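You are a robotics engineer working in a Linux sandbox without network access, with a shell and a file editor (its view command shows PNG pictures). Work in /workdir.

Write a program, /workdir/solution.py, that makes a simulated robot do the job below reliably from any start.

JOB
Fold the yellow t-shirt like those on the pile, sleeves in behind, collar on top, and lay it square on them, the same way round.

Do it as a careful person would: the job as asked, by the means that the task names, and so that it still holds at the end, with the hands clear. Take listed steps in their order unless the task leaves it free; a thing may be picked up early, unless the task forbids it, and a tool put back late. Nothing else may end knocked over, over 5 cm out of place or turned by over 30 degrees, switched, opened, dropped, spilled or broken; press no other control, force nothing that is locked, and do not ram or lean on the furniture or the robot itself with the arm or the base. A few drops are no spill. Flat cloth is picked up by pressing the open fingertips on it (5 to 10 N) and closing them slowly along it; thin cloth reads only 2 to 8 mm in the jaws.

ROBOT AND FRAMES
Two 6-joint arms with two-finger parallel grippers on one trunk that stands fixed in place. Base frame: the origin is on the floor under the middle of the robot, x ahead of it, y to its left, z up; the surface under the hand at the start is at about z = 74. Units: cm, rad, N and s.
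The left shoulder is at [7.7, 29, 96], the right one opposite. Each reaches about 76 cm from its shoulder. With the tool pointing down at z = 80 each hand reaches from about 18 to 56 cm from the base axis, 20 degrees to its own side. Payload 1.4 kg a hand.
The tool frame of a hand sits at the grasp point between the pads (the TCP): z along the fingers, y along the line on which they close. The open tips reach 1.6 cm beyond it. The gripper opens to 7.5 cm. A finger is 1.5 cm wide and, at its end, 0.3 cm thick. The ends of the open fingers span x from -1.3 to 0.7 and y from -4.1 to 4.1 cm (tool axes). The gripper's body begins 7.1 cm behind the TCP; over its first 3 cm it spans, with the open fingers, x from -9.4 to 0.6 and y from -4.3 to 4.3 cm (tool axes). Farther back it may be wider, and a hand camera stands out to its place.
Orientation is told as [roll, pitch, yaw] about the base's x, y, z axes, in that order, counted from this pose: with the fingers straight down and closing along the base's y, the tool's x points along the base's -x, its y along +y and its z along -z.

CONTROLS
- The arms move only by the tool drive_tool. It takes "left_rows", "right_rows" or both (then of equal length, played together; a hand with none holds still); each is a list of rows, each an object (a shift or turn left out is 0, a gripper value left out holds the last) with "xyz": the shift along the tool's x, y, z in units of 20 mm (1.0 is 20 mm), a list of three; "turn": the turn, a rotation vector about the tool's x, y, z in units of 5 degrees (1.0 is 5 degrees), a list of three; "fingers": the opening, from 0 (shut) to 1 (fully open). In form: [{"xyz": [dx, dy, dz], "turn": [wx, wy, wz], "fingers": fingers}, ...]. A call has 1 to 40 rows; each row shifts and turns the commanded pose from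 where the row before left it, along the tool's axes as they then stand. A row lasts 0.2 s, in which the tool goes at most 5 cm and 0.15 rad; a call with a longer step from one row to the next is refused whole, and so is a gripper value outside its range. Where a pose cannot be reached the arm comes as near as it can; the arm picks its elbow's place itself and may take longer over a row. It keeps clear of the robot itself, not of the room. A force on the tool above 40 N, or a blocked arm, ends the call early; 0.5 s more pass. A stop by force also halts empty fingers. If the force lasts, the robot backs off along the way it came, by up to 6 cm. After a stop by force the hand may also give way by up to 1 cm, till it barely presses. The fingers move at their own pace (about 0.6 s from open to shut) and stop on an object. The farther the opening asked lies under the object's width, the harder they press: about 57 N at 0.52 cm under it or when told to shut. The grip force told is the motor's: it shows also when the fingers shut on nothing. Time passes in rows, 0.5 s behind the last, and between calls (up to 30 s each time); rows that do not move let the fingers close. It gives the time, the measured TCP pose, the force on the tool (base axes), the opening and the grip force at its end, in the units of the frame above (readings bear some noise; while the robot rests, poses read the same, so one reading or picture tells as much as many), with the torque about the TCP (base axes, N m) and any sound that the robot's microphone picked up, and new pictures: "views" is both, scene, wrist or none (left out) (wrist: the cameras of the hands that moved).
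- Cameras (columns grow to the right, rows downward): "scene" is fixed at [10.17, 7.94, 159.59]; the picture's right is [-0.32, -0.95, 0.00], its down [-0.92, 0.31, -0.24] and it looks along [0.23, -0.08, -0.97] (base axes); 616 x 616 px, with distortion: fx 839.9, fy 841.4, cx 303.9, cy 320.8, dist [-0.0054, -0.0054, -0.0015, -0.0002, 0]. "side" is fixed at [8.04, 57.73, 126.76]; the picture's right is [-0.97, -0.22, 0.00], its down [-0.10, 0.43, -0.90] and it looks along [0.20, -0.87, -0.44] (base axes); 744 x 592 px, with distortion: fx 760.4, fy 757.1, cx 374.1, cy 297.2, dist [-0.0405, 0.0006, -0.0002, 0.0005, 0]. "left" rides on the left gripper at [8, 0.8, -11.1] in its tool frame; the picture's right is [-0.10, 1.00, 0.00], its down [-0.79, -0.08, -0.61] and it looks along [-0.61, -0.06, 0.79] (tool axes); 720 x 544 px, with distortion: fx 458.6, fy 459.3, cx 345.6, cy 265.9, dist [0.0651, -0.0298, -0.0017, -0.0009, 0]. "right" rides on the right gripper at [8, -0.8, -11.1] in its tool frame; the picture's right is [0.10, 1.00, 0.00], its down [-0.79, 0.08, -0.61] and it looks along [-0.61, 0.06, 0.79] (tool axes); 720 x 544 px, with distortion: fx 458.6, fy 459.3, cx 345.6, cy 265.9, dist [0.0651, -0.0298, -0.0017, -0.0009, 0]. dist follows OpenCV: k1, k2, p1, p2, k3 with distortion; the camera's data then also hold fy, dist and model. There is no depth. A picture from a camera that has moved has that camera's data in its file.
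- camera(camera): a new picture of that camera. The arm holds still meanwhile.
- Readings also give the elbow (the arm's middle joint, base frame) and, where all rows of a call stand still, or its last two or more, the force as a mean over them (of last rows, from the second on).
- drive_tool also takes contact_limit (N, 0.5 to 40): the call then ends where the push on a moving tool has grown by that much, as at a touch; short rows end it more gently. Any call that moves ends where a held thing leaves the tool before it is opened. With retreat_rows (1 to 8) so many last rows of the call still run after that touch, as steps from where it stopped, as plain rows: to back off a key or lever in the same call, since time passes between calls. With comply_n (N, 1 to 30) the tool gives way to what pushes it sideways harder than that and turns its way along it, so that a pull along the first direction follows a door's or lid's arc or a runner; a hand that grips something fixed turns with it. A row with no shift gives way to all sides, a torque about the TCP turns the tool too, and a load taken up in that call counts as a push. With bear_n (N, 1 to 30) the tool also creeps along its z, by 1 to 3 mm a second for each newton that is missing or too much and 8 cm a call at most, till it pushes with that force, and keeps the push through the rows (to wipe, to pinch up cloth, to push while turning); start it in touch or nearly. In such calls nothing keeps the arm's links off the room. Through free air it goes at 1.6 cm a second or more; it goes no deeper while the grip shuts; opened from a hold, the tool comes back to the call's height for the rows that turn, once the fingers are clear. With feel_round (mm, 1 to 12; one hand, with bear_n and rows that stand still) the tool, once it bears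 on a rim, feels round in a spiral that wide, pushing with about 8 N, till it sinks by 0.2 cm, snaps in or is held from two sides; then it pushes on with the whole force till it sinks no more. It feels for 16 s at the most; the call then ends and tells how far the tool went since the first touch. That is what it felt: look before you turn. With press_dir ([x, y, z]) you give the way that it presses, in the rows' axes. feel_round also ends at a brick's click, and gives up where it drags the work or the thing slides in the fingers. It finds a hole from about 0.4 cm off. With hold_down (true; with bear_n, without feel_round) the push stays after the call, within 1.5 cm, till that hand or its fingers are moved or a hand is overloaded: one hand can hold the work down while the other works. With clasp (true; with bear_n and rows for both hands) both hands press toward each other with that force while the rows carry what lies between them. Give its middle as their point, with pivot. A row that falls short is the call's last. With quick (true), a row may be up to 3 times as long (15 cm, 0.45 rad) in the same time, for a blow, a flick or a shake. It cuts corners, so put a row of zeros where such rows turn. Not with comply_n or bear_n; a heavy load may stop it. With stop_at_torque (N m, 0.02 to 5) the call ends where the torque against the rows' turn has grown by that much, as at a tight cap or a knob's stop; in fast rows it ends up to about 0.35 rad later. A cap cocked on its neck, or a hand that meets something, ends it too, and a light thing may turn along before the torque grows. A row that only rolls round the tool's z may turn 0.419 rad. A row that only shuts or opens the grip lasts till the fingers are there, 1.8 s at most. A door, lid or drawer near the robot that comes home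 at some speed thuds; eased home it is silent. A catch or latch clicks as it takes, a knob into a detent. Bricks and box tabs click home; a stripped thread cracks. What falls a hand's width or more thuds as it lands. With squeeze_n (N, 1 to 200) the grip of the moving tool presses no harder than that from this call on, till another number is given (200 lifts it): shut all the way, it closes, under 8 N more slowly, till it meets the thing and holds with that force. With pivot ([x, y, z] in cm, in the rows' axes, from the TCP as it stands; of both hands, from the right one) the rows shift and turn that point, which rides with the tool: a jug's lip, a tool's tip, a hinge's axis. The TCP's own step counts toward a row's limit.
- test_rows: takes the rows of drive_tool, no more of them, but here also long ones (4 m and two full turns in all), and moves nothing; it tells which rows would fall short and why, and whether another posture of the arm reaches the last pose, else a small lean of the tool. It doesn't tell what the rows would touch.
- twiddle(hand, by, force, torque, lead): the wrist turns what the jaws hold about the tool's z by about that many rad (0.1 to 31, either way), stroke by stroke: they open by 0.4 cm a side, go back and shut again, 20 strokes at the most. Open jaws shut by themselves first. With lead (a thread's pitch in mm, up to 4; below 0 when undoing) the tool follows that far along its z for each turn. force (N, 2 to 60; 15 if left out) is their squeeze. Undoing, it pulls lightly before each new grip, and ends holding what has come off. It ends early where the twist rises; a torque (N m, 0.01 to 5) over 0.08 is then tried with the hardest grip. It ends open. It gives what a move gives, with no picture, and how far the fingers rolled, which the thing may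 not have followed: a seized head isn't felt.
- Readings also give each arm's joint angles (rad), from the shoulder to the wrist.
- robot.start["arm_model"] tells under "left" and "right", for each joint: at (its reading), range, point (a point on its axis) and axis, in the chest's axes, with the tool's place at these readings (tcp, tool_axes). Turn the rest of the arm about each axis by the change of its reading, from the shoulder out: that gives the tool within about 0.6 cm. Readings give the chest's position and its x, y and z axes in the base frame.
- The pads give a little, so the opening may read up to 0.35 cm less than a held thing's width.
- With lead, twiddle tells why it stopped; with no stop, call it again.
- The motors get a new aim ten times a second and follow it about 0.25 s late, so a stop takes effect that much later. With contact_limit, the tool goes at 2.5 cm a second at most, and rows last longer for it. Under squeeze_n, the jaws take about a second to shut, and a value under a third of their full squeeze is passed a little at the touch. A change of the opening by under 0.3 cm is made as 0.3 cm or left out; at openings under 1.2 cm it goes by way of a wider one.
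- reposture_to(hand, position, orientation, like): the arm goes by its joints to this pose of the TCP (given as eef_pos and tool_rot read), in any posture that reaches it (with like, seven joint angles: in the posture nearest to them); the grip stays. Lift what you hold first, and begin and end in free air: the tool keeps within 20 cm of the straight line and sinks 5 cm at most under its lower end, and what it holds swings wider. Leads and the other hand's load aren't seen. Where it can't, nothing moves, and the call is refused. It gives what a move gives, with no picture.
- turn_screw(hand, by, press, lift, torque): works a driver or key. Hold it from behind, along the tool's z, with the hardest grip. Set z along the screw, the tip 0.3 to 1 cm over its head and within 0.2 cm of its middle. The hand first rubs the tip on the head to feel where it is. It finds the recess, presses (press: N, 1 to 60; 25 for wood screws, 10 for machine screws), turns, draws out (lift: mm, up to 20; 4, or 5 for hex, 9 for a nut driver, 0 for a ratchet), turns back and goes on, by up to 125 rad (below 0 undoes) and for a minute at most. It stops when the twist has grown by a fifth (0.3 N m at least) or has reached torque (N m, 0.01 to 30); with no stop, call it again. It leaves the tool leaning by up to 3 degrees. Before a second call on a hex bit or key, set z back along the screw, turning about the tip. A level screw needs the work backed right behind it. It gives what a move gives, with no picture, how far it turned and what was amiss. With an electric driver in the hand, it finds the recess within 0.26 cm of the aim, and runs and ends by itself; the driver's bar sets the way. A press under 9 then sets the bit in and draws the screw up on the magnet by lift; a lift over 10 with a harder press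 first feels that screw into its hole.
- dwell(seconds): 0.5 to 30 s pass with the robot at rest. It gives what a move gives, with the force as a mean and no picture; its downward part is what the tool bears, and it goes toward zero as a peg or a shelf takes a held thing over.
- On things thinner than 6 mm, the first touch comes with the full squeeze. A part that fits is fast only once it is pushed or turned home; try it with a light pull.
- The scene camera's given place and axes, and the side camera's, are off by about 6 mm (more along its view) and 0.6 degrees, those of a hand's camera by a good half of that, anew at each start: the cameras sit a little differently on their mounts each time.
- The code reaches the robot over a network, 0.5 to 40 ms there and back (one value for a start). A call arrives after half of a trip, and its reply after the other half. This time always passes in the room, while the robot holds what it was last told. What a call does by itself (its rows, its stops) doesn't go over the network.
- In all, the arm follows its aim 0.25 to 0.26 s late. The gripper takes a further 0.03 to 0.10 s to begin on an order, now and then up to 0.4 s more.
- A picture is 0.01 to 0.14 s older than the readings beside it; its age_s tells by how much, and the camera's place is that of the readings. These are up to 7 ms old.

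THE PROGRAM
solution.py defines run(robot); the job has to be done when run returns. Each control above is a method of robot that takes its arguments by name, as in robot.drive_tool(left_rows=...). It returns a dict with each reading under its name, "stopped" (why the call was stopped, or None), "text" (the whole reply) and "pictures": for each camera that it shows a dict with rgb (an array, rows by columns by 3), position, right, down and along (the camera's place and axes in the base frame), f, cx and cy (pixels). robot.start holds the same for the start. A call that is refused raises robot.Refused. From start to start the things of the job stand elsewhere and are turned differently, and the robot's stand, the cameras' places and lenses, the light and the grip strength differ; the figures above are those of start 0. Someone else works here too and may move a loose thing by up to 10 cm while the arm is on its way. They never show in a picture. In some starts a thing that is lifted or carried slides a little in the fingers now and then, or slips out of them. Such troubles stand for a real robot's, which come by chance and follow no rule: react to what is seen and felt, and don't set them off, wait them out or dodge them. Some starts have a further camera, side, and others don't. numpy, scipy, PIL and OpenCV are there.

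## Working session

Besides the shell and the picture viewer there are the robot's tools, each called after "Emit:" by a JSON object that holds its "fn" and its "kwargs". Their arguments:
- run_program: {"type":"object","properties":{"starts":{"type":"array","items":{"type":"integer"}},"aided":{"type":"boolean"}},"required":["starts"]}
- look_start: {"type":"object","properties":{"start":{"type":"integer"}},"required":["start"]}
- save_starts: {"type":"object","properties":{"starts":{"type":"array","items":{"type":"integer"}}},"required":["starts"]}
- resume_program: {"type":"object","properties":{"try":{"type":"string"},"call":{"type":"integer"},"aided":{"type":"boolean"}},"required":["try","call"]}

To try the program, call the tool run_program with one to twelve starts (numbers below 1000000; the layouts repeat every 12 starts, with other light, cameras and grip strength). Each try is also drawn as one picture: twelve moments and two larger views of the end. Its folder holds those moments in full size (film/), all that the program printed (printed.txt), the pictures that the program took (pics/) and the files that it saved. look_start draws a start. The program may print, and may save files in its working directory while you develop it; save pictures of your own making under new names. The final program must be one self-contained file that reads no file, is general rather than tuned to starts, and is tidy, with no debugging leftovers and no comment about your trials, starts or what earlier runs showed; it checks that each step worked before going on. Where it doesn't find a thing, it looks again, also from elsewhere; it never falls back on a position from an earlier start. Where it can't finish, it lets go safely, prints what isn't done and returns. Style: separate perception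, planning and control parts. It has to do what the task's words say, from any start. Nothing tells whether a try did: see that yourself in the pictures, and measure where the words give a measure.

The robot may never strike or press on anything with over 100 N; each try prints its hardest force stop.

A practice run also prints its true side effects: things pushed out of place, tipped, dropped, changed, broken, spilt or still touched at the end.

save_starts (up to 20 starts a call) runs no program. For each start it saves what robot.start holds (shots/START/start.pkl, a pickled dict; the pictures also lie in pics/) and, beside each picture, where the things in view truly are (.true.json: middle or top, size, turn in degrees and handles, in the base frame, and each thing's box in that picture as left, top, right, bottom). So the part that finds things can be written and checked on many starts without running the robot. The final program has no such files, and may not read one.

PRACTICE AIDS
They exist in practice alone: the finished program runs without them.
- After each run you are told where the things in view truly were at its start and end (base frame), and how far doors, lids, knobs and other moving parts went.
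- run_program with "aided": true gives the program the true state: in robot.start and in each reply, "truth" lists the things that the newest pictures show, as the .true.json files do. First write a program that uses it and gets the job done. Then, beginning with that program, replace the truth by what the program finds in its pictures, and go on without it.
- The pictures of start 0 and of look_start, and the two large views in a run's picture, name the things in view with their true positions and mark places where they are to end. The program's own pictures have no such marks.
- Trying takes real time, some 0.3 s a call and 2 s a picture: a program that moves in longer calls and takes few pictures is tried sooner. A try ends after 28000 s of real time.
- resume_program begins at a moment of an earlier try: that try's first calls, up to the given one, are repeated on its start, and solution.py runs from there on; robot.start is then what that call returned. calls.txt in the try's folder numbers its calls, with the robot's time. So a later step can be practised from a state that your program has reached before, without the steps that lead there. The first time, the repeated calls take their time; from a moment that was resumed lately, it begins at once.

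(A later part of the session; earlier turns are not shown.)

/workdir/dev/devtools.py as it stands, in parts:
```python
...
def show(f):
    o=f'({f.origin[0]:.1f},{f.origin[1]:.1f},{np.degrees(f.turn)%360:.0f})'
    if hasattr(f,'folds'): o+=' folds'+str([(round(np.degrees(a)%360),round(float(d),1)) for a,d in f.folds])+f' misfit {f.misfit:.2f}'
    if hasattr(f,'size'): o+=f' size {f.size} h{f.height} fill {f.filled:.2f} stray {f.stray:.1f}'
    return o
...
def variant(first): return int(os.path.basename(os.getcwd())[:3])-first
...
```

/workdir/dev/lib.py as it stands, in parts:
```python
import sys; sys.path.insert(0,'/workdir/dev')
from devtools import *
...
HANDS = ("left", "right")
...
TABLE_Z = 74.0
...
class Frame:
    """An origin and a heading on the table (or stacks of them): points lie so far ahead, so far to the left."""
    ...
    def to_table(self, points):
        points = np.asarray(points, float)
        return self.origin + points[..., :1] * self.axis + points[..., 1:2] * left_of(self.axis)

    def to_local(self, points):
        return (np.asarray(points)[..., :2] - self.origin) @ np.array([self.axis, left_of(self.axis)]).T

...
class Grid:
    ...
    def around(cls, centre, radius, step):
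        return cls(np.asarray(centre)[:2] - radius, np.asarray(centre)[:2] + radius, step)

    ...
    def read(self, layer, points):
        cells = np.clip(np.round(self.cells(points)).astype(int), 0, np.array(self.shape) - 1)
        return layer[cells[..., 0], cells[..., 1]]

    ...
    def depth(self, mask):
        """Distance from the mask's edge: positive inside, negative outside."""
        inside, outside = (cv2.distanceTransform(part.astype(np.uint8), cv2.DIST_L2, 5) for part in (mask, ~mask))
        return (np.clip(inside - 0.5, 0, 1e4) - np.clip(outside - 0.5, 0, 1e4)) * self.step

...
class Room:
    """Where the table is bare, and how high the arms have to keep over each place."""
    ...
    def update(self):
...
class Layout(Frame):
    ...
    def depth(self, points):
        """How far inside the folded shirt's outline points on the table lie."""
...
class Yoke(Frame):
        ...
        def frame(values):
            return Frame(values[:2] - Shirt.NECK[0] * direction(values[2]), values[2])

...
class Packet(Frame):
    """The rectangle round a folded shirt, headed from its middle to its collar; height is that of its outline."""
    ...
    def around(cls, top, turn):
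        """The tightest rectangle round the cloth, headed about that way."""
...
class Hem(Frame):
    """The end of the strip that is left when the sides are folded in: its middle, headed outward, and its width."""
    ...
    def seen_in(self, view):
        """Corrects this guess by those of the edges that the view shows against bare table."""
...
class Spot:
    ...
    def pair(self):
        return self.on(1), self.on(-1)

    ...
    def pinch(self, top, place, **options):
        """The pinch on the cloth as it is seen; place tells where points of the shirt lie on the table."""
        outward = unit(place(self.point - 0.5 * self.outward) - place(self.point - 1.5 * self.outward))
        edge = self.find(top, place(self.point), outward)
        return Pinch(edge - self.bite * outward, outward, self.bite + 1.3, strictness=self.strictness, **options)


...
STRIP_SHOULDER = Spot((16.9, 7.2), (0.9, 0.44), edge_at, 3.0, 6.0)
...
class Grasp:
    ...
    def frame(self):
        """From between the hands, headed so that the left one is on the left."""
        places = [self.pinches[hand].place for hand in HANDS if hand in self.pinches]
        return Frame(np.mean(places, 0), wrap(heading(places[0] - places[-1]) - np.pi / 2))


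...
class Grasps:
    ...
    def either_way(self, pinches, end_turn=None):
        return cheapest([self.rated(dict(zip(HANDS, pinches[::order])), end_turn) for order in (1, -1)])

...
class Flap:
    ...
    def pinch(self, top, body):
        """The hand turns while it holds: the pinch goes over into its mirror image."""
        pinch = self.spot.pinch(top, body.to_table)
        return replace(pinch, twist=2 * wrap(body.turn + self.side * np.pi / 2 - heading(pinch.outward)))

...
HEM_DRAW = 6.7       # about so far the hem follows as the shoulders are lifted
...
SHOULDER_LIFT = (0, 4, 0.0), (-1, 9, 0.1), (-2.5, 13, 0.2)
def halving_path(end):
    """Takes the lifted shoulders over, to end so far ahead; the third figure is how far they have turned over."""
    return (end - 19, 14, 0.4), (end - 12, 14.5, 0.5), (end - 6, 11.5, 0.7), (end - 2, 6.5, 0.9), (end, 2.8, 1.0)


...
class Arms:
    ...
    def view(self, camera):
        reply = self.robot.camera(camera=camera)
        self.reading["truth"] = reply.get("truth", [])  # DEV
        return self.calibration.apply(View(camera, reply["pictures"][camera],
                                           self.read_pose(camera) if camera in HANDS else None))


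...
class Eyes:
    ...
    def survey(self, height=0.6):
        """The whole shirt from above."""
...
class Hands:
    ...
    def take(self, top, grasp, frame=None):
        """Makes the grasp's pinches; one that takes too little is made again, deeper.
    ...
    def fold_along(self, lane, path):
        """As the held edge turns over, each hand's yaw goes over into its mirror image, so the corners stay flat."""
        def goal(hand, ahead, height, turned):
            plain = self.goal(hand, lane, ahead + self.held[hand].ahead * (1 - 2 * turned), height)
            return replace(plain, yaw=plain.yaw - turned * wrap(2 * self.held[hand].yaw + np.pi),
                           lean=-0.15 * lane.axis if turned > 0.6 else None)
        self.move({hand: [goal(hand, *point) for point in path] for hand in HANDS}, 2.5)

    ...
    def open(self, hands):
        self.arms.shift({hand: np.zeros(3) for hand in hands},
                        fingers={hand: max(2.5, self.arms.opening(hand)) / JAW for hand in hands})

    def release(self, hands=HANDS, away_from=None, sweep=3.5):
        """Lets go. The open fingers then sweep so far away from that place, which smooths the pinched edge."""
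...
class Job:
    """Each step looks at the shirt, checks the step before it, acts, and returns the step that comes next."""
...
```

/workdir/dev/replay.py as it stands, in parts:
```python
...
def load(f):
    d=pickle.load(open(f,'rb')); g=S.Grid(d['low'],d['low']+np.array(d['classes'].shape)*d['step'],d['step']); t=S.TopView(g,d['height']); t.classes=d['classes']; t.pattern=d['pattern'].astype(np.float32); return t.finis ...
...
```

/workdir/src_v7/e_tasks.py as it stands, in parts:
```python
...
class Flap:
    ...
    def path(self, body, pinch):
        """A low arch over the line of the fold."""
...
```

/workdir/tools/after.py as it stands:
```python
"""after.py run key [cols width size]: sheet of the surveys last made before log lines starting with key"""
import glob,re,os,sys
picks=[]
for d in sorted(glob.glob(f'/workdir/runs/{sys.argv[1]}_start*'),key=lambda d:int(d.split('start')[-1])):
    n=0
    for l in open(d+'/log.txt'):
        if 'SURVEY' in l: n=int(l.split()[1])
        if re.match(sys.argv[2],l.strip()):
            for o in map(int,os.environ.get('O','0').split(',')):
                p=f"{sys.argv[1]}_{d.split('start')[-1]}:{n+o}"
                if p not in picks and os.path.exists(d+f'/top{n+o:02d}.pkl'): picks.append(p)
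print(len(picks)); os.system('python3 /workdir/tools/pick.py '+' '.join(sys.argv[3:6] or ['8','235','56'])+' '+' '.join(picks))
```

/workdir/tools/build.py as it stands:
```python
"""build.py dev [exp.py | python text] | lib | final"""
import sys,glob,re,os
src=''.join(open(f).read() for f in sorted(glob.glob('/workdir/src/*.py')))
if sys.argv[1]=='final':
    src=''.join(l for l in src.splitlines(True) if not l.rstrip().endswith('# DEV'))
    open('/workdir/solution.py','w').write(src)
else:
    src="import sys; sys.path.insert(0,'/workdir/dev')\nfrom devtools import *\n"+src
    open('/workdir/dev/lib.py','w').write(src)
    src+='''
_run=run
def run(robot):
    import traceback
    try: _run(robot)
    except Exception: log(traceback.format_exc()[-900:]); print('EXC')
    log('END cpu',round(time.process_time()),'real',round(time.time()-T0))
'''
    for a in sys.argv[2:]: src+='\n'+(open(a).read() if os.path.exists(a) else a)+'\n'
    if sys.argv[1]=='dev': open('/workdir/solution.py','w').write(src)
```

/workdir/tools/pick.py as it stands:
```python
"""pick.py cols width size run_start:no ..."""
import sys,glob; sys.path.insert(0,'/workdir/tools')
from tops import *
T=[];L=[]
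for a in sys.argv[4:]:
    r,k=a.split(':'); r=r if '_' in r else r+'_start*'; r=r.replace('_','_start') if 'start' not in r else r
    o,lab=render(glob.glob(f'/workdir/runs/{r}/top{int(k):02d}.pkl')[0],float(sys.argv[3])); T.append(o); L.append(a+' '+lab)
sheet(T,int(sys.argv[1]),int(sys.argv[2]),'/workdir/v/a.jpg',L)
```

Emit:
{"fn": "resume_program", "kwargs": {"try": "087_start43", "call": 250, "aided": true}}

```text
start 43: the program ran to its end; ended at 597 s after 149 calls; force stops 0; side effects: none; picture: runs/095_start43/film.png
truly, at the start (base frame, cm): yellow t-shirt middle [30.5, -5.9, 76.2], its own corners (two of the hem, then the upper outer ends) [[24.7, -10.2, 75.7], [25.1, -7.1, 74.1], [30.7, -8.8, 74.1], [25.7, 4.6, 74.1]], the middle of its top edge [34.1, -4.5, 74.4], 23% lying open; folded red t-shirt middle [32.6, -25.4, 79.1], turned -91.0 degrees; folded white t-shirt middle [32.5, -26.1, 77.0], turned -90.0 degrees; folded blue t-shirt middle [33.0, -25.5, 75.0], turned -93.0 degrees
truly, at the end (base frame, cm): yellow t-shirt middle [32.7, -25.7, 81.9], its own corners (two of the hem, then the upper outer ends) [[39.4, -20.4, 81.2], [37.5, -29.2, 80.6], [38.2, -29.9, 81.7], [31.9, -22.3, 82.6]], the middle of its top edge [41.7, -25.4, 80.3], 27% lying open; folded red t-shirt middle [32.6, -25.4, 79.1], turned -91.0 degrees; folded white t-shirt middle [32.5, -26.1, 77.0], turned -90.0 degrees; folded blue t-shirt middle [33.0, -25.5, 75.0], turned -92.0 degrees; clothes basket middle [63.8, -46.5, 78.2], turned -90.0 degrees
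```

```bash
cd /workdir; grep -hE "WIDTHS|FLAP|STRIP|PACKET|FINAL|FLAT|HALVE|UNCOV|TROUBLE|overh" runs/095_start43/log.txt | cut -c1-170; python3 tools/after.py 095 'FLAP|STRIP|PACKET|FINAL' 6 310 46 && echo ok
```

```text
  FLAT (42.8,7.9,176) folds[] misfit 0.28 [33. 39.] None
  WIDTHS 18.0/16.9 18.8/21.0 14.5/16.2 14.2/14.2 14.3/14.2 14.2/14.2
  FLAP [ 7.2 18.6] 8.5 SleeveFlap
  WIDTHS 8.4/16.9 8.3/21.0 8.0/16.2 8.2/14.2 11.9/14.2 11.0/14.2
  FLAP [  6.9 -20.9] 8.9 SleeveFlap
  WIDTHS 8.4/10.0 8.3/9.7 8.0/9.5 8.2/9.8 11.9/10.2 11.0/10.3
  FLAP [-14.3  12.9] 7.5 HemFlap
  WIDTHS 9.3/8.8 9.2/9.0 8.9/9.0 8.9/9.6 8.7/10.2 8.4/10.6
  STRIP (45.1,8.0,179) size [38.2 18.8] h0.6 fill 0.95 stray 0.7
  HALVE (30.4,8.2,359) held [14.7  0. ] hem [0.2 0.2] 18.6
  PACKET (50.0,9.2,358) size [20.2 20.3] h1.5 fill 0.88 stray 0.7 [-1.1 -1.3]
  overhang [ 1.2 -0.2] extra [1.4 0. ]
  FINAL (32.8,-25.3,357) size [17.2 19.7] h9.0 fill 0.88 stray 0.5 [-0.2  0.5] -2.0 edges 2.0 [-0.4 -2.2]
  UNCOVERED 2.7
6
ok
```

View /workdir/v/a.jpg

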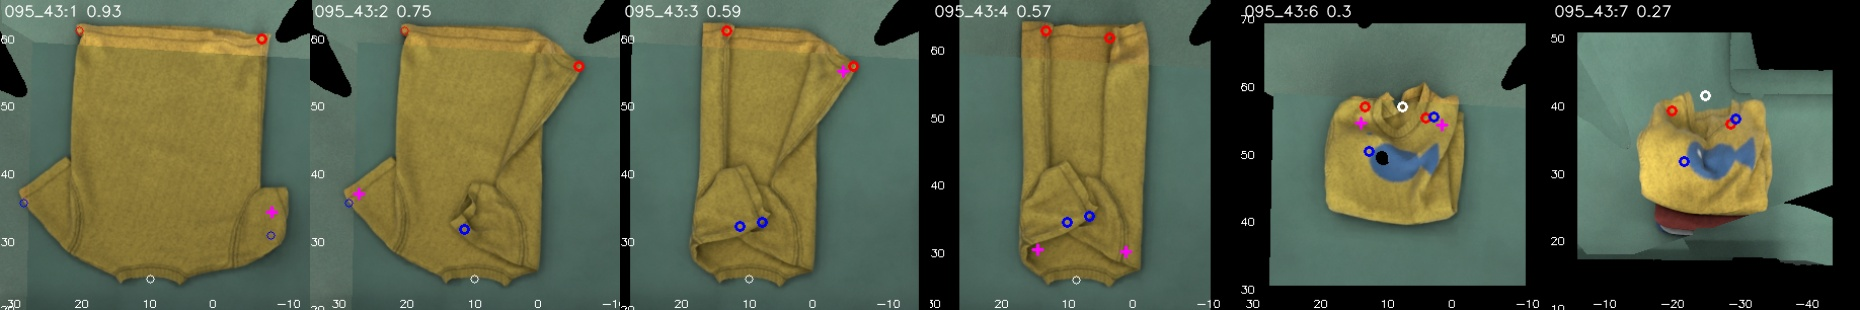

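```bash
cd /workdir; ls runs/095_start43/pics | tr '\n' ' '; grep -A22 "STRIP" runs/095_start43/log.txt | cut -c1-220; python3 tools/pick.py 3 600 36 095_43:4 095_43:6 095_43:7 087_43:12 087_43:14 087_43:15 && echo ok
```

```text
290_scene.json 290_scene.png 294_left.json 294_left.png 298_left.json 298_left.png 304_right.json 304_right.png 315_scene.json 315_scene.png 319_left.json 319_left.png 323_left.json 323_left.png 327_left.json 327_left.png 338_scene.json 338_scene.png 342_left.json 342_left.png 348_right.json 348_right.png 359_scene.json 359_scene.png 363_left.json 363_left.png 367_left.json 367_left.png 368_right.json 368_right.png 376_scene.json 376_scene.png 387_right.json 387_right.png 392_right.json 392_right.png 396_right.json 396_right.png 399_scene.json 399_scene.png 403_left.json 403_left.png 407_left.json 407_left.png 408_right.json 408_right.png 415_left.json 415_left.png 418_right.json 418_right.png 432_right.json 432_right.png 436_right.json 436_right.png 440_right.json 440_right.png   STRIP (45.1,8.0,179) size [38.2 18.8] h0.6 fill 0.95 stray 0.7
  pinch {'left': (array([30.6, 14.8]), -1.0, array([-10., -29.])), 'right': (array([30.2,  1.7]), 1.0, array([-6., 24.]))} 0.89
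t=483.1 (11s) l:[28.6 16.2 79. ] e[-0.1 0.4 -0.1] 2.0d F[-0. -0. 1.] w4.29 r:[28.1 1. 78.6] e[-0.2 0.2 -0.5] 0.4d F[-1. -3. 1.] w4.29  
t=483.8 (1s) l:[28.8 15.9 79.1] e[0.1 0.1 0. ] 0.5d F[-0. -0. 0.] w4.29 r:[28.3 1. 78.6] e[ 0.1 0.1 -0.5] 0.6d F[-1. -2. 0.] w4.29  
  close left [0.3 0.3] 0.66
  close right [ 0.6 -0.6] 0.36
t=485.2 (4s) l:[28.6 16.1 76.8] e[-0.  0.1 -0. ] 0.5d F[ 0. -0. 1.] w4.29  
t=490.9 (25s) l:[30.1 14.3 74.2] e[-0.4 -0.7 -0. ] 3.0d F[-2. 2. 8.] w0.34  
t=492.1 (6s) r:[28.3 0.3 76.9] e[ 0.2 0.1 -0.4] 0.6d F[-1. -0. 2.] w4.29  
t=496.9 (24s) r:[30.4 1.7 74.4] e[ 0.3 0.6 -0. ] 1.4d F[-5. -3. 13.] w0.34  
  HELD [0.34, 0.34] 13.0
t=499.0 (10s) l:[28.7 14.7 86.1] e[ 0.4 -0.2 -0.6] 1.2d F[ 0. 0. -1.] w0.34 r:[28.3 2. 86.4] e[ 0.4 0.3 -0.5] 2.0d F[-0. -0. -2.] w0.34  
  HALVE (30.4,8.2,359) held [14.7  0. ] hem [0.2 0.2] 18.6
  violation 1.13
t=503.8 (23s) l:[54.3 14.7 76. ] e[-0.6 0. -0.4] 2.1d F[ 4. -0. -1.] w0.34 r:[54.8 1.4 76.4] e[-0.4 0. -0.4] 0.8d F[-3. -1. 2.] w0.34  
t=509.4 (21s) l:[55.4 14.7 76.3] e[ 0.6 -0.1 -0.1] 0.6d F[-2. 0. 0.] w2.55 r:[55.2 1.5 76.6] e[-0.  0.1 -0.2] 0.2d F[-1. -1. 1.] w2.52  
t=511.7 (9s) l:[58.4 15. 82.2] e[ 0.1 -0. -0.6] 0.9d F[ 5. -0. -0.] w2.55 r:[58.9 1.3 83.2] e[ 0.2 0.3 -0. ] 1.4d F[-0. 0. -2.] w2.52  
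STEP lay_on_pile t 511.7 call 340
t=516.5 (3s) l:[28.6 43.7 99.5] e[ 0.5 -0.2 -0.4] 0.9d F[ 1. -0. -1.] w7.49  
t=521.2 (3s) r:[ 21.3 -19.9 98.6] e[ 0.1 0.5 -0.4] 2.0d F[2. 0. 0.] w7.49  
t=522.0 (1s) r:[ 21. -20.3 98.6] e[-0.3 0.1 -0.4] 0.7d F[ 1. -0. 1.] w7.49  
  violation 3.01
  violation 5.99
ok
```

```bash
cd /workdir; python3 - <<'E'
import cv2,numpy as np
a=cv2.imread('v/a.jpg'); a=cv2.resize(a,None,fx=0.75,fy=0.75)
ims=[cv2.resize(cv2.imread(f'runs/095_start43/pics/{n}.png'),(a.shape[1]//3,340)) for n in('376_scene','403_left','436_right')]
b=np.hstack(ims); a=a[:,:b.shape[1]]
cv2.imwrite('v/b.jpg',np.vstack([a,b]))
E
echo ok
```

```text
ok
```

View /workdir/v/b.jpg

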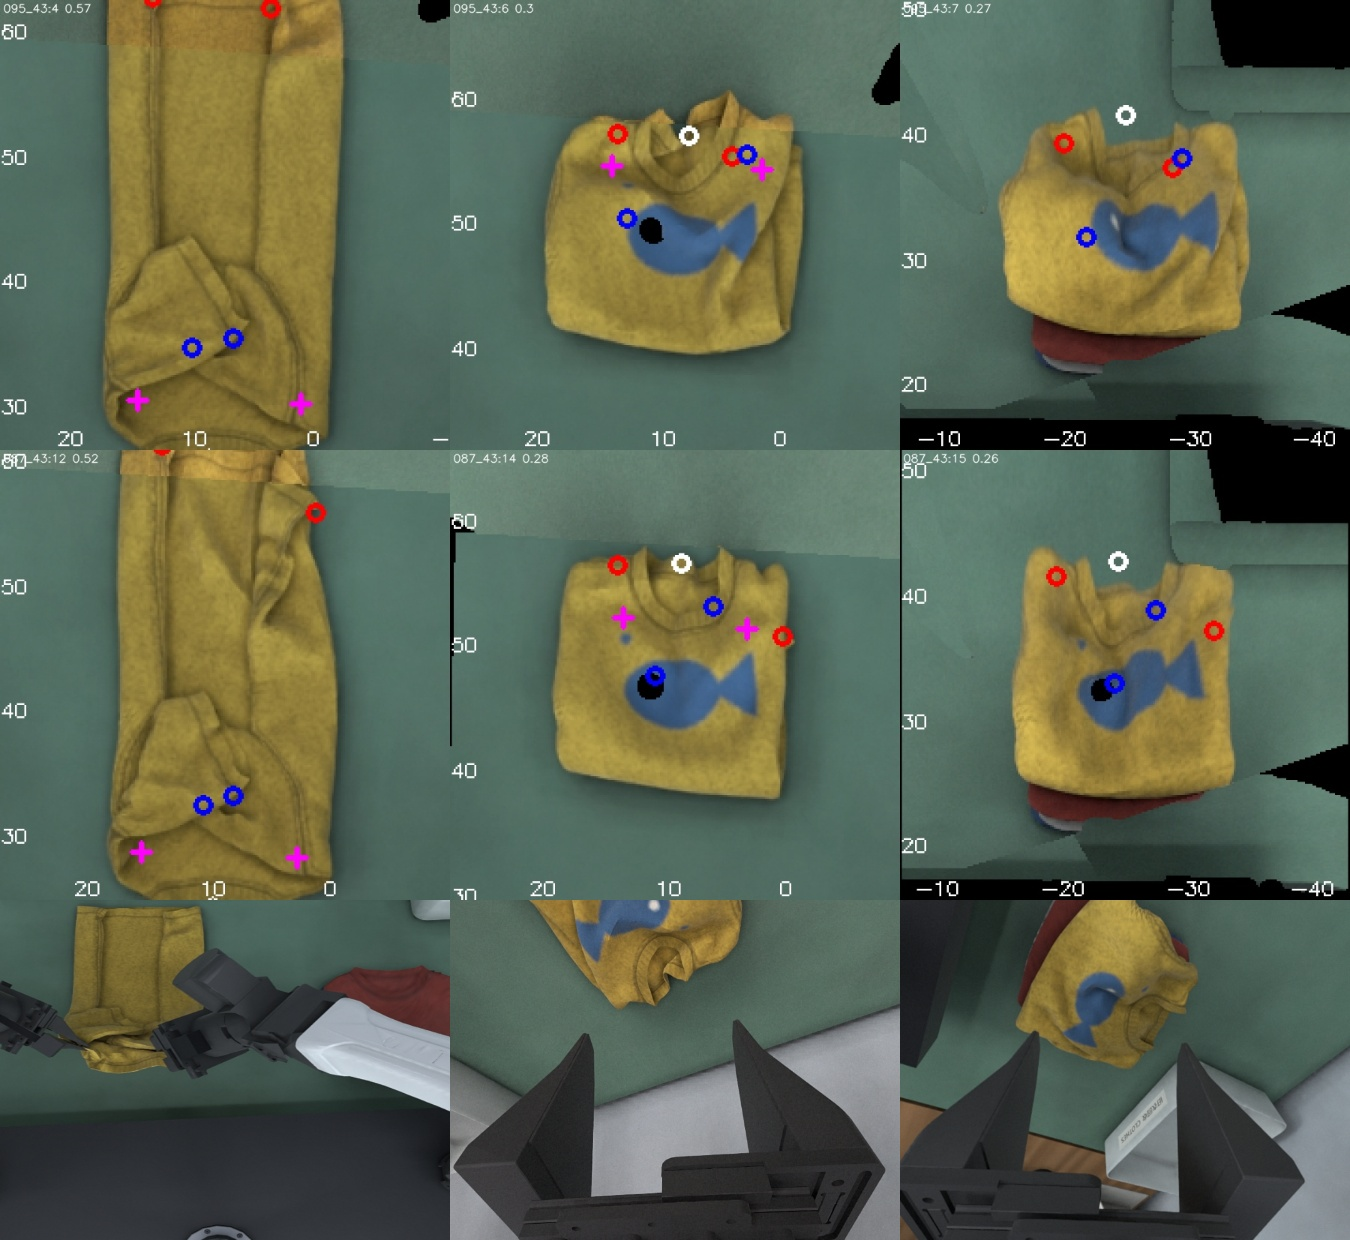

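```bash
cd /workdir; grep STEP runs/095_start43/log.txt; cat > exp/h1.py <<'E'
def fold_in_half(self, top):
    P=dict(over=2.0,gap=0.3,away=-50,out=(0.9,0.44),bite=3.0,corner=(1.8,1.6),sweep=3.5,endz=2.8,path=None); P.update(V[variant(FIRST)%len(V)]); log('  VAR',P)
    strip = Packet.around(top, self.expected.turn)
    corner = replace(STRIP_SHOULDER, point=strip.size / 2 - P['corner'],outward=P['out'],bite=P['bite'])
    grasp = self.grasps.either_way([spot.pinch(top, strip.to_table, height=0.6, scoop=0.08) for spot in corner.pair()])
    lane = Frame(grasp.frame.origin, strip.turn + np.pi)
    held = strip.to_local(lane.origin)
    self.hands.take(top, grasp, lane)
    self.hands.gap += P['gap']
    self.hands.fold_along(lane, SHOULDER_LIFT)
    guess = Hem(strip.to_table((HEM_DRAW - strip.size[0] / 2, 0)), lane.turn, strip.size[1])
    self.hem = guess.seen_in(self.arms.view("scene"))
    log("  HALVE", show(lane), "held", held, "hem", guess.to_local(self.hem.origin), round(self.hem.width, 1))
    end=held[0] - strip.size[0] / 2 + P['over']; F=Frame(self.hem.to_table((0, -held[1])), lane.turn)
    self.hands.fold_along(F, P['path'](end) if P['path'] else halving_path(end)[:-1]+((end,P['endz'],1.0),))
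    self.arms.view('scene')
    self.hands.release(away_from=F.to_table((end+P['away'], 0)),sweep=P['sweep'])
    self.deeper = dict.fromkeys(HANDS, 0.0)
    if CFG.get('go'): return self.lay_on_pile
    top = self.eyes.survey(1.5); log("  PACKET", show(Packet.around(top, self.hem.turn)))
Job.fold_in_half=fold_in_half
E
cat > exp/v.py <<'E'
FIRST=96
V=[dict(away=-11),dict(out=(1,0.1),corner=(1.4,2.6)),dict(gap=1.6),dict(over=0.7)]
E
python3 tools/build.py dev "CFG['stop']=('spread',)" "CFG['max_t']=700" exp/h1.py exp/v.py
```

```text
STEP check_flat t 369.9 call 250
STEP fold_sides t 406.8 call 274
STEP fold_sides t 438.8 call 296
STEP fold_sides t 467.4 call 316
STEP lay_on_pile t 511.7 call 340
STEP inspect t 575.6 call 383
```

```bash
cd /workdir; grep -n -E "^ *(31[4-8]) " runs/095_start43/calls.txt | cut -c1-120; wc -l runs/095_start43/calls.txt
```

```text
314:314 465.2 s drive_tool
315:315 465.2 s test_rows
316:316 467.4 s drive_tool
317:317 467.7 s test_rows
318:318 472.3 s drive_tool
399 runs/095_start43/calls.txt
```

Emit:
{"fn": "resume_program", "kwargs": {"try": "095_start43", "call": 316, "aided": true}}

```text
start 43: the program ran to its end; ended at 523 s after 32 calls; force stops 0; side effects: none; picture: runs/096_start43/film.png
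truly, at the start (base frame, cm): yellow t-shirt middle [30.5, -5.9, 76.2], its own corners (two of the hem, then the upper outer ends) [[24.7, -10.2, 75.7], [25.1, -7.1, 74.1], [30.7, -8.8, 74.1], [25.7, 4.6, 74.1]], the middle of its top edge [34.1, -4.5, 74.4], 23% lying open; folded red t-shirt middle [32.6, -25.4, 79.1], turned -91.0 degrees; folded white t-shirt middle [32.5, -26.1, 77.0], turned -90.0 degrees; folded blue t-shirt middle [33.0, -25.5, 75.0], turned -93.0 degrees
truly, at the end (base frame, cm): yellow t-shirt middle [49.3, 9.0, 75.4], its own corners (two of the hem, then the upper outer ends) [[57.5, 13.9, 75.3], [55.8, 4.8, 74.7], [53.8, 0.4, 75.3], [51.4, 12.0, 74.7]], the middle of its top edge [59.6, 9.2, 74.2], 30% lying open; folded red t-shirt middle [32.6, -25.4, 79.1], turned -91.0 degrees; folded white t-shirt middle [32.5, -26.1, 77.0], turned -90.0 degrees; folded blue t-shirt middle [33.0, -25.5, 75.0], turned -93.0 degrees; clothes basket middle [63.8, -46.5, 78.2], turned -90.0 degrees
```

Emit:
{"fn": "resume_program", "kwargs": {"try": "095_start43", "call": 316, "aided": true}}

```text
start 43: the program ran to its end; ended at 519 s after 32 calls; force stops 0; side effects: none; picture: runs/097_start43/film.png
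truly, at the start (base frame, cm): yellow t-shirt middle [30.5, -5.9, 76.2], its own corners (two of the hem, then the upper outer ends) [[24.7, -10.2, 75.7], [25.1, -7.1, 74.1], [30.7, -8.8, 74.1], [25.7, 4.6, 74.1]], the middle of its top edge [34.1, -4.5, 74.4], 23% lying open; folded red t-shirt middle [32.6, -25.4, 79.1], turned -91.0 degrees; folded white t-shirt middle [32.5, -26.1, 77.0], turned -90.0 degrees; folded blue t-shirt middle [33.0, -25.5, 75.0], turned -93.0 degrees
truly, at the end (base frame, cm): yellow t-shirt middle [49.1, 9.2, 75.4], its own corners (two of the hem, then the upper outer ends) [[56.5, 13.8, 74.9], [55.6, 4.9, 74.8], [55.5, 10.0, 74.5], [49.5, 14.9, 74.9]], the middle of its top edge [59.7, 9.6, 74.2], 30% lying open; folded red t-shirt middle [32.6, -25.4, 79.1], turned -91.0 degrees; folded white t-shirt middle [32.5, -26.1, 77.0], turned -90.0 degrees; folded blue t-shirt middle [33.0, -25.5, 75.0], turned -93.0 degrees; clothes basket middle [63.8, -46.5, 78.2], turned -90.0 degrees
```

Emit:
{"fn": "resume_program", "kwargs": {"try": "095_start43", "call": 316, "aided": true}}

```text
start 43: the program ran to its end; ended at 523 s after 32 calls; force stops 0; side effects: none; picture: runs/098_start43/film.png
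truly, at the start (base frame, cm): yellow t-shirt middle [30.5, -5.9, 76.2], its own corners (two of the hem, then the upper outer ends) [[24.7, -10.2, 75.7], [25.1, -7.1, 74.1], [30.7, -8.8, 74.1], [25.7, 4.6, 74.1]], the middle of its top edge [34.1, -4.5, 74.4], 23% lying open; folded red t-shirt middle [32.6, -25.4, 79.1], turned -91.0 degrees; folded white t-shirt middle [32.5, -26.1, 77.0], turned -90.0 degrees; folded blue t-shirt middle [33.0, -25.5, 75.0], turned -93.0 degrees
truly, at the end (base frame, cm): yellow t-shirt middle [49.8, 9.6, 75.4], its own corners (two of the hem, then the upper outer ends) [[57.1, 14.3, 75.2], [55.5, 5.2, 74.6], [55.8, 0.6, 75.5], [51.7, 15.0, 74.8]], the middle of its top edge [60.6, 9.0, 74.2], 32% lying open; folded red t-shirt middle [32.6, -25.4, 79.1], turned -91.0 degrees; folded white t-shirt middle [32.5, -26.1, 77.0], turned -90.0 degrees; folded blue t-shirt middle [33.0, -25.5, 75.0], turned -93.0 degrees; clothes basket middle [63.8, -46.5, 78.2], turned -90.0 degrees
```

Emit:
{"fn": "resume_program", "kwargs": {"try": "095_start43", "call": 316, "aided": true}}

```text
start 43: the program ran to its end; ended at 524 s after 32 calls; force stops 0; side effects: none; picture: runs/099_start43/film.png
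truly, at the start (base frame, cm): yellow t-shirt middle [30.5, -5.9, 76.2], its own corners (two of the hem, then the upper outer ends) [[24.7, -10.2, 75.7], [25.1, -7.1, 74.1], [30.7, -8.8, 74.1], [25.7, 4.6, 74.1]], the middle of its top edge [34.1, -4.5, 74.4], 23% lying open; folded red t-shirt middle [32.6, -25.4, 79.1], turned -91.0 degrees; folded white t-shirt middle [32.5, -26.1, 77.0], turned -90.0 degrees; folded blue t-shirt middle [33.0, -25.5, 75.0], turned -93.0 degrees
truly, at the end (base frame, cm): yellow t-shirt middle [48.7, 8.9, 75.4], its own corners (two of the hem, then the upper outer ends) [[57.3, 13.8, 75.4], [55.8, 4.4, 74.8], [53.2, -0.5, 75.2], [51.0, 12.4, 75.5]], the middle of its top edge [58.7, 8.5, 75.3], 30% lying open; folded red t-shirt middle [32.6, -25.4, 79.1], turned -91.0 degrees; folded white t-shirt middle [32.5, -26.1, 77.0], turned -90.0 degrees; folded blue t-shirt middle [33.0, -25.5, 75.0], turned -93.0 degrees; clothes basket middle [63.8, -46.5, 78.2], turned -90.0 degrees
```

```bash
cd /workdir; for r in 096 097 098 099; do grep -hE "resumed|VAR|PACKET|HALVE|TROUBLE|pinch" runs/${r}_start43/log.txt | cut -c1-190; done; python3 tools/pick.py 4 460 30 096_43:2 097_43:2 098_43:2 099_43:2 && echo ok
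```

```text
resumed /workdir/runs/095_start43/state0316.pkl 0.03
  VAR {'over': 2.0, 'gap': 0.3, 'away': -11, 'out': (0.9, 0.44), 'bite': 3.0, 'corner': (1.8, 1.6), 'sweep': 3.5, 'endz': 2.8, 'path': None}
  pinch {'left': (array([30.6, 14.8]), -1.0, array([ -7., -23.])), 'right': (array([30.2,  1.7]), 1.0, array([-9., 29.]))} 0.89
  HALVE (30.4,8.2,359) held [14.7  0. ] hem [0.5 0.4] 18.6
  PACKET (50.6,8.9,357) size [20.4 20. ] h1.5 fill 0.90 stray 0.8
resumed /workdir/runs/096_start43/state0316.pkl 0.0
  VAR {'over': 2.0, 'gap': 0.3, 'away': -50, 'out': (1, 0.1), 'bite': 3.0, 'corner': (1.4, 2.6), 'sweep': 3.5, 'endz': 2.8, 'path': None}
  pinch {'left': (array([30. , 14.7]), -11.0, array([ -5., -30.])), 'right': (array([30. ,  1.8]), 1.0, array([ 2., 30.]))} 1.3
  HALVE (30.0,8.3,359) held [15. -0.] hem [0.3 0.4] 18.5
  PACKET (50.3,9.0,7) size [19.8 19.9] h1.5 fill 0.91 stray 0.4
resumed /workdir/runs/096_start43/state0316.pkl 0.0
  VAR {'over': 2.0, 'gap': 1.6, 'away': -50, 'out': (0.9, 0.44), 'bite': 3.0, 'corner': (1.8, 1.6), 'sweep': 3.5, 'endz': 2.8, 'path': None}
  pinch {'left': (array([30.6, 14.7]), -1.0, array([-10., -29.])), 'right': (array([30.2,  1.7]), 1.0, array([-9., 29.]))} 0.89
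  HALVE (30.4,8.2,359) held [14.6  0. ] hem [0.3 0.8] 18.4
  PACKET (50.7,9.9,358) size [20.1 20.9] h1.5 fill 0.91 stray 0.7
resumed /workdir/runs/096_start43/state0316.pkl 0.0
  VAR {'over': 0.7, 'gap': 0.3, 'away': -50, 'out': (0.9, 0.44), 'bite': 3.0, 'corner': (1.8, 1.6), 'sweep': 3.5, 'endz': 2.8, 'path': None}
  pinch {'left': (array([30.5, 14.7]), -1.0, array([-10., -29.])), 'right': (array([30.2,  1.7]), 1.0, array([-6., 24.]))} 0.88
  HALVE (30.4,8.2,359) held [15.2  0. ] hem [-0.6  0.2] 18.6
  PACKET (49.8,9.0,358) size [20.2 20.2] h1.5 fill 0.88 stray 0.8
ok
```

View /workdir/v/a.jpg

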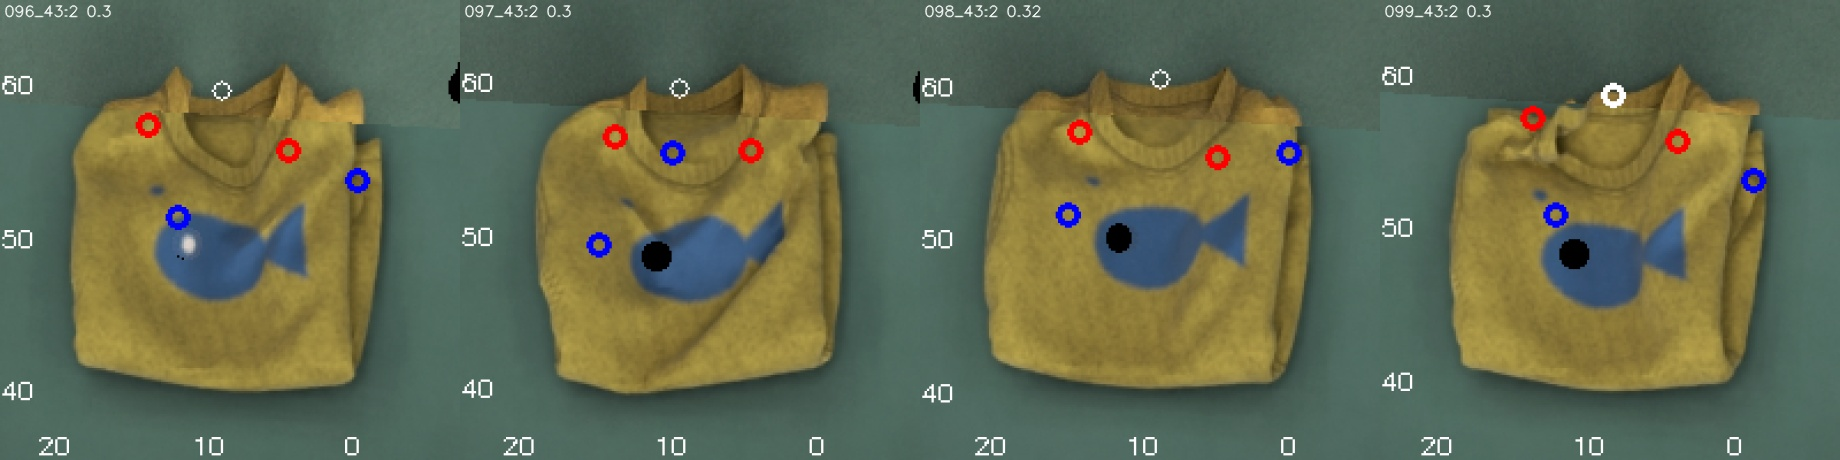

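```bash
cd /workdir; cat tools/build.py; cat > /tmp/w.py <<'E'
import sys,pickle,glob; sys.path.insert(0,'/workdir/dev'); sys.path.insert(0,'/workdir')
from lib import *
import numpy as np,cv2
ims=[]
for s in range(36,48):
    st=pickle.load(open(sorted(glob.glob(f'/workdir/runs/087_start{s}/state0*.pkl'))[1],'rb'))
    r=Room(); r.seen=st['seen']; r.pile=Packet(**st['pile'][1]); r.update()
    inside=r.GRID.depth(r.heights<TABLE_Z+60)+2
    if s==47: print([ (p,r.GRID.read(inside,np.array(p))) for p in ((66.2,46.7),(67,46),(69,47.5))])
    im=np.zeros(r.GRID.shape+(3,),np.uint8); im[inside>0]=(90,90,90); im[r.heights==TABLE_Z+9]=(0,0,150); im[r.margin>0]=(0,130,0); im[r.seen[1]]=(0,200,200)
    im=cv2.resize(im[::-1,::-1],None,fx=2.6,fy=2.6,interpolation=cv2.INTER_NEAREST)
    for x in range(0,110,20): cv2.putText(im,str(x),(0,int((110-x)*2.6)),0,0.4,(255,255,255))
    for y in range(-80,90,20): cv2.putText(im,str(y),(int((90-y)*2.6)-8,308),0,0.4,(255,255,255))
    cv2.putText(im,str(s),(30,20),0,0.7,(255,255,255)); ims.append(im)
cv2.imwrite('/workdir/v/b.jpg',np.vstack([np.hstack(ims[i:i+4]) for i in (0,4,8)]))
E
python3 tools/build.py lib; python3 /tmp/w.py && echo ok
```

```text
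"""build.py dev [exp.py | python text] | lib | final"""
import sys,glob,re,os
src=''.join(open(f).read() for f in sorted(glob.glob('/workdir/src/*.py')))
if sys.argv[1]=='final':
    src=''.join(l for l in src.splitlines(True) if not l.rstrip().endswith('# DEV'))
    open('/workdir/solution.py','w').write(src)
else:
    src="import sys; sys.path.insert(0,'/workdir/dev')\nfrom devtools import *\n"+src
    open('/workdir/dev/lib.py','w').write(src)
    src+='''
_run=run
def run(robot):
    import traceback
    try: _run(robot)
    except Exception: log(traceback.format_exc()[-900:]); print('EXC')
    log('END cpu',round(time.process_time()),'real',round(time.time()-T0))
'''
    for a in sys.argv[2:]: src+='\n'+(open(a).read() if os.path.exists(a) else a)+'\n'
    if sys.argv[1]=='dev': open('/workdir/solution.py','w').write(src)
[((66.2, 46.7), -1.0969), ((67, 46), -1.0969), ((69, 47.5), -3.8968997)]
ok
```

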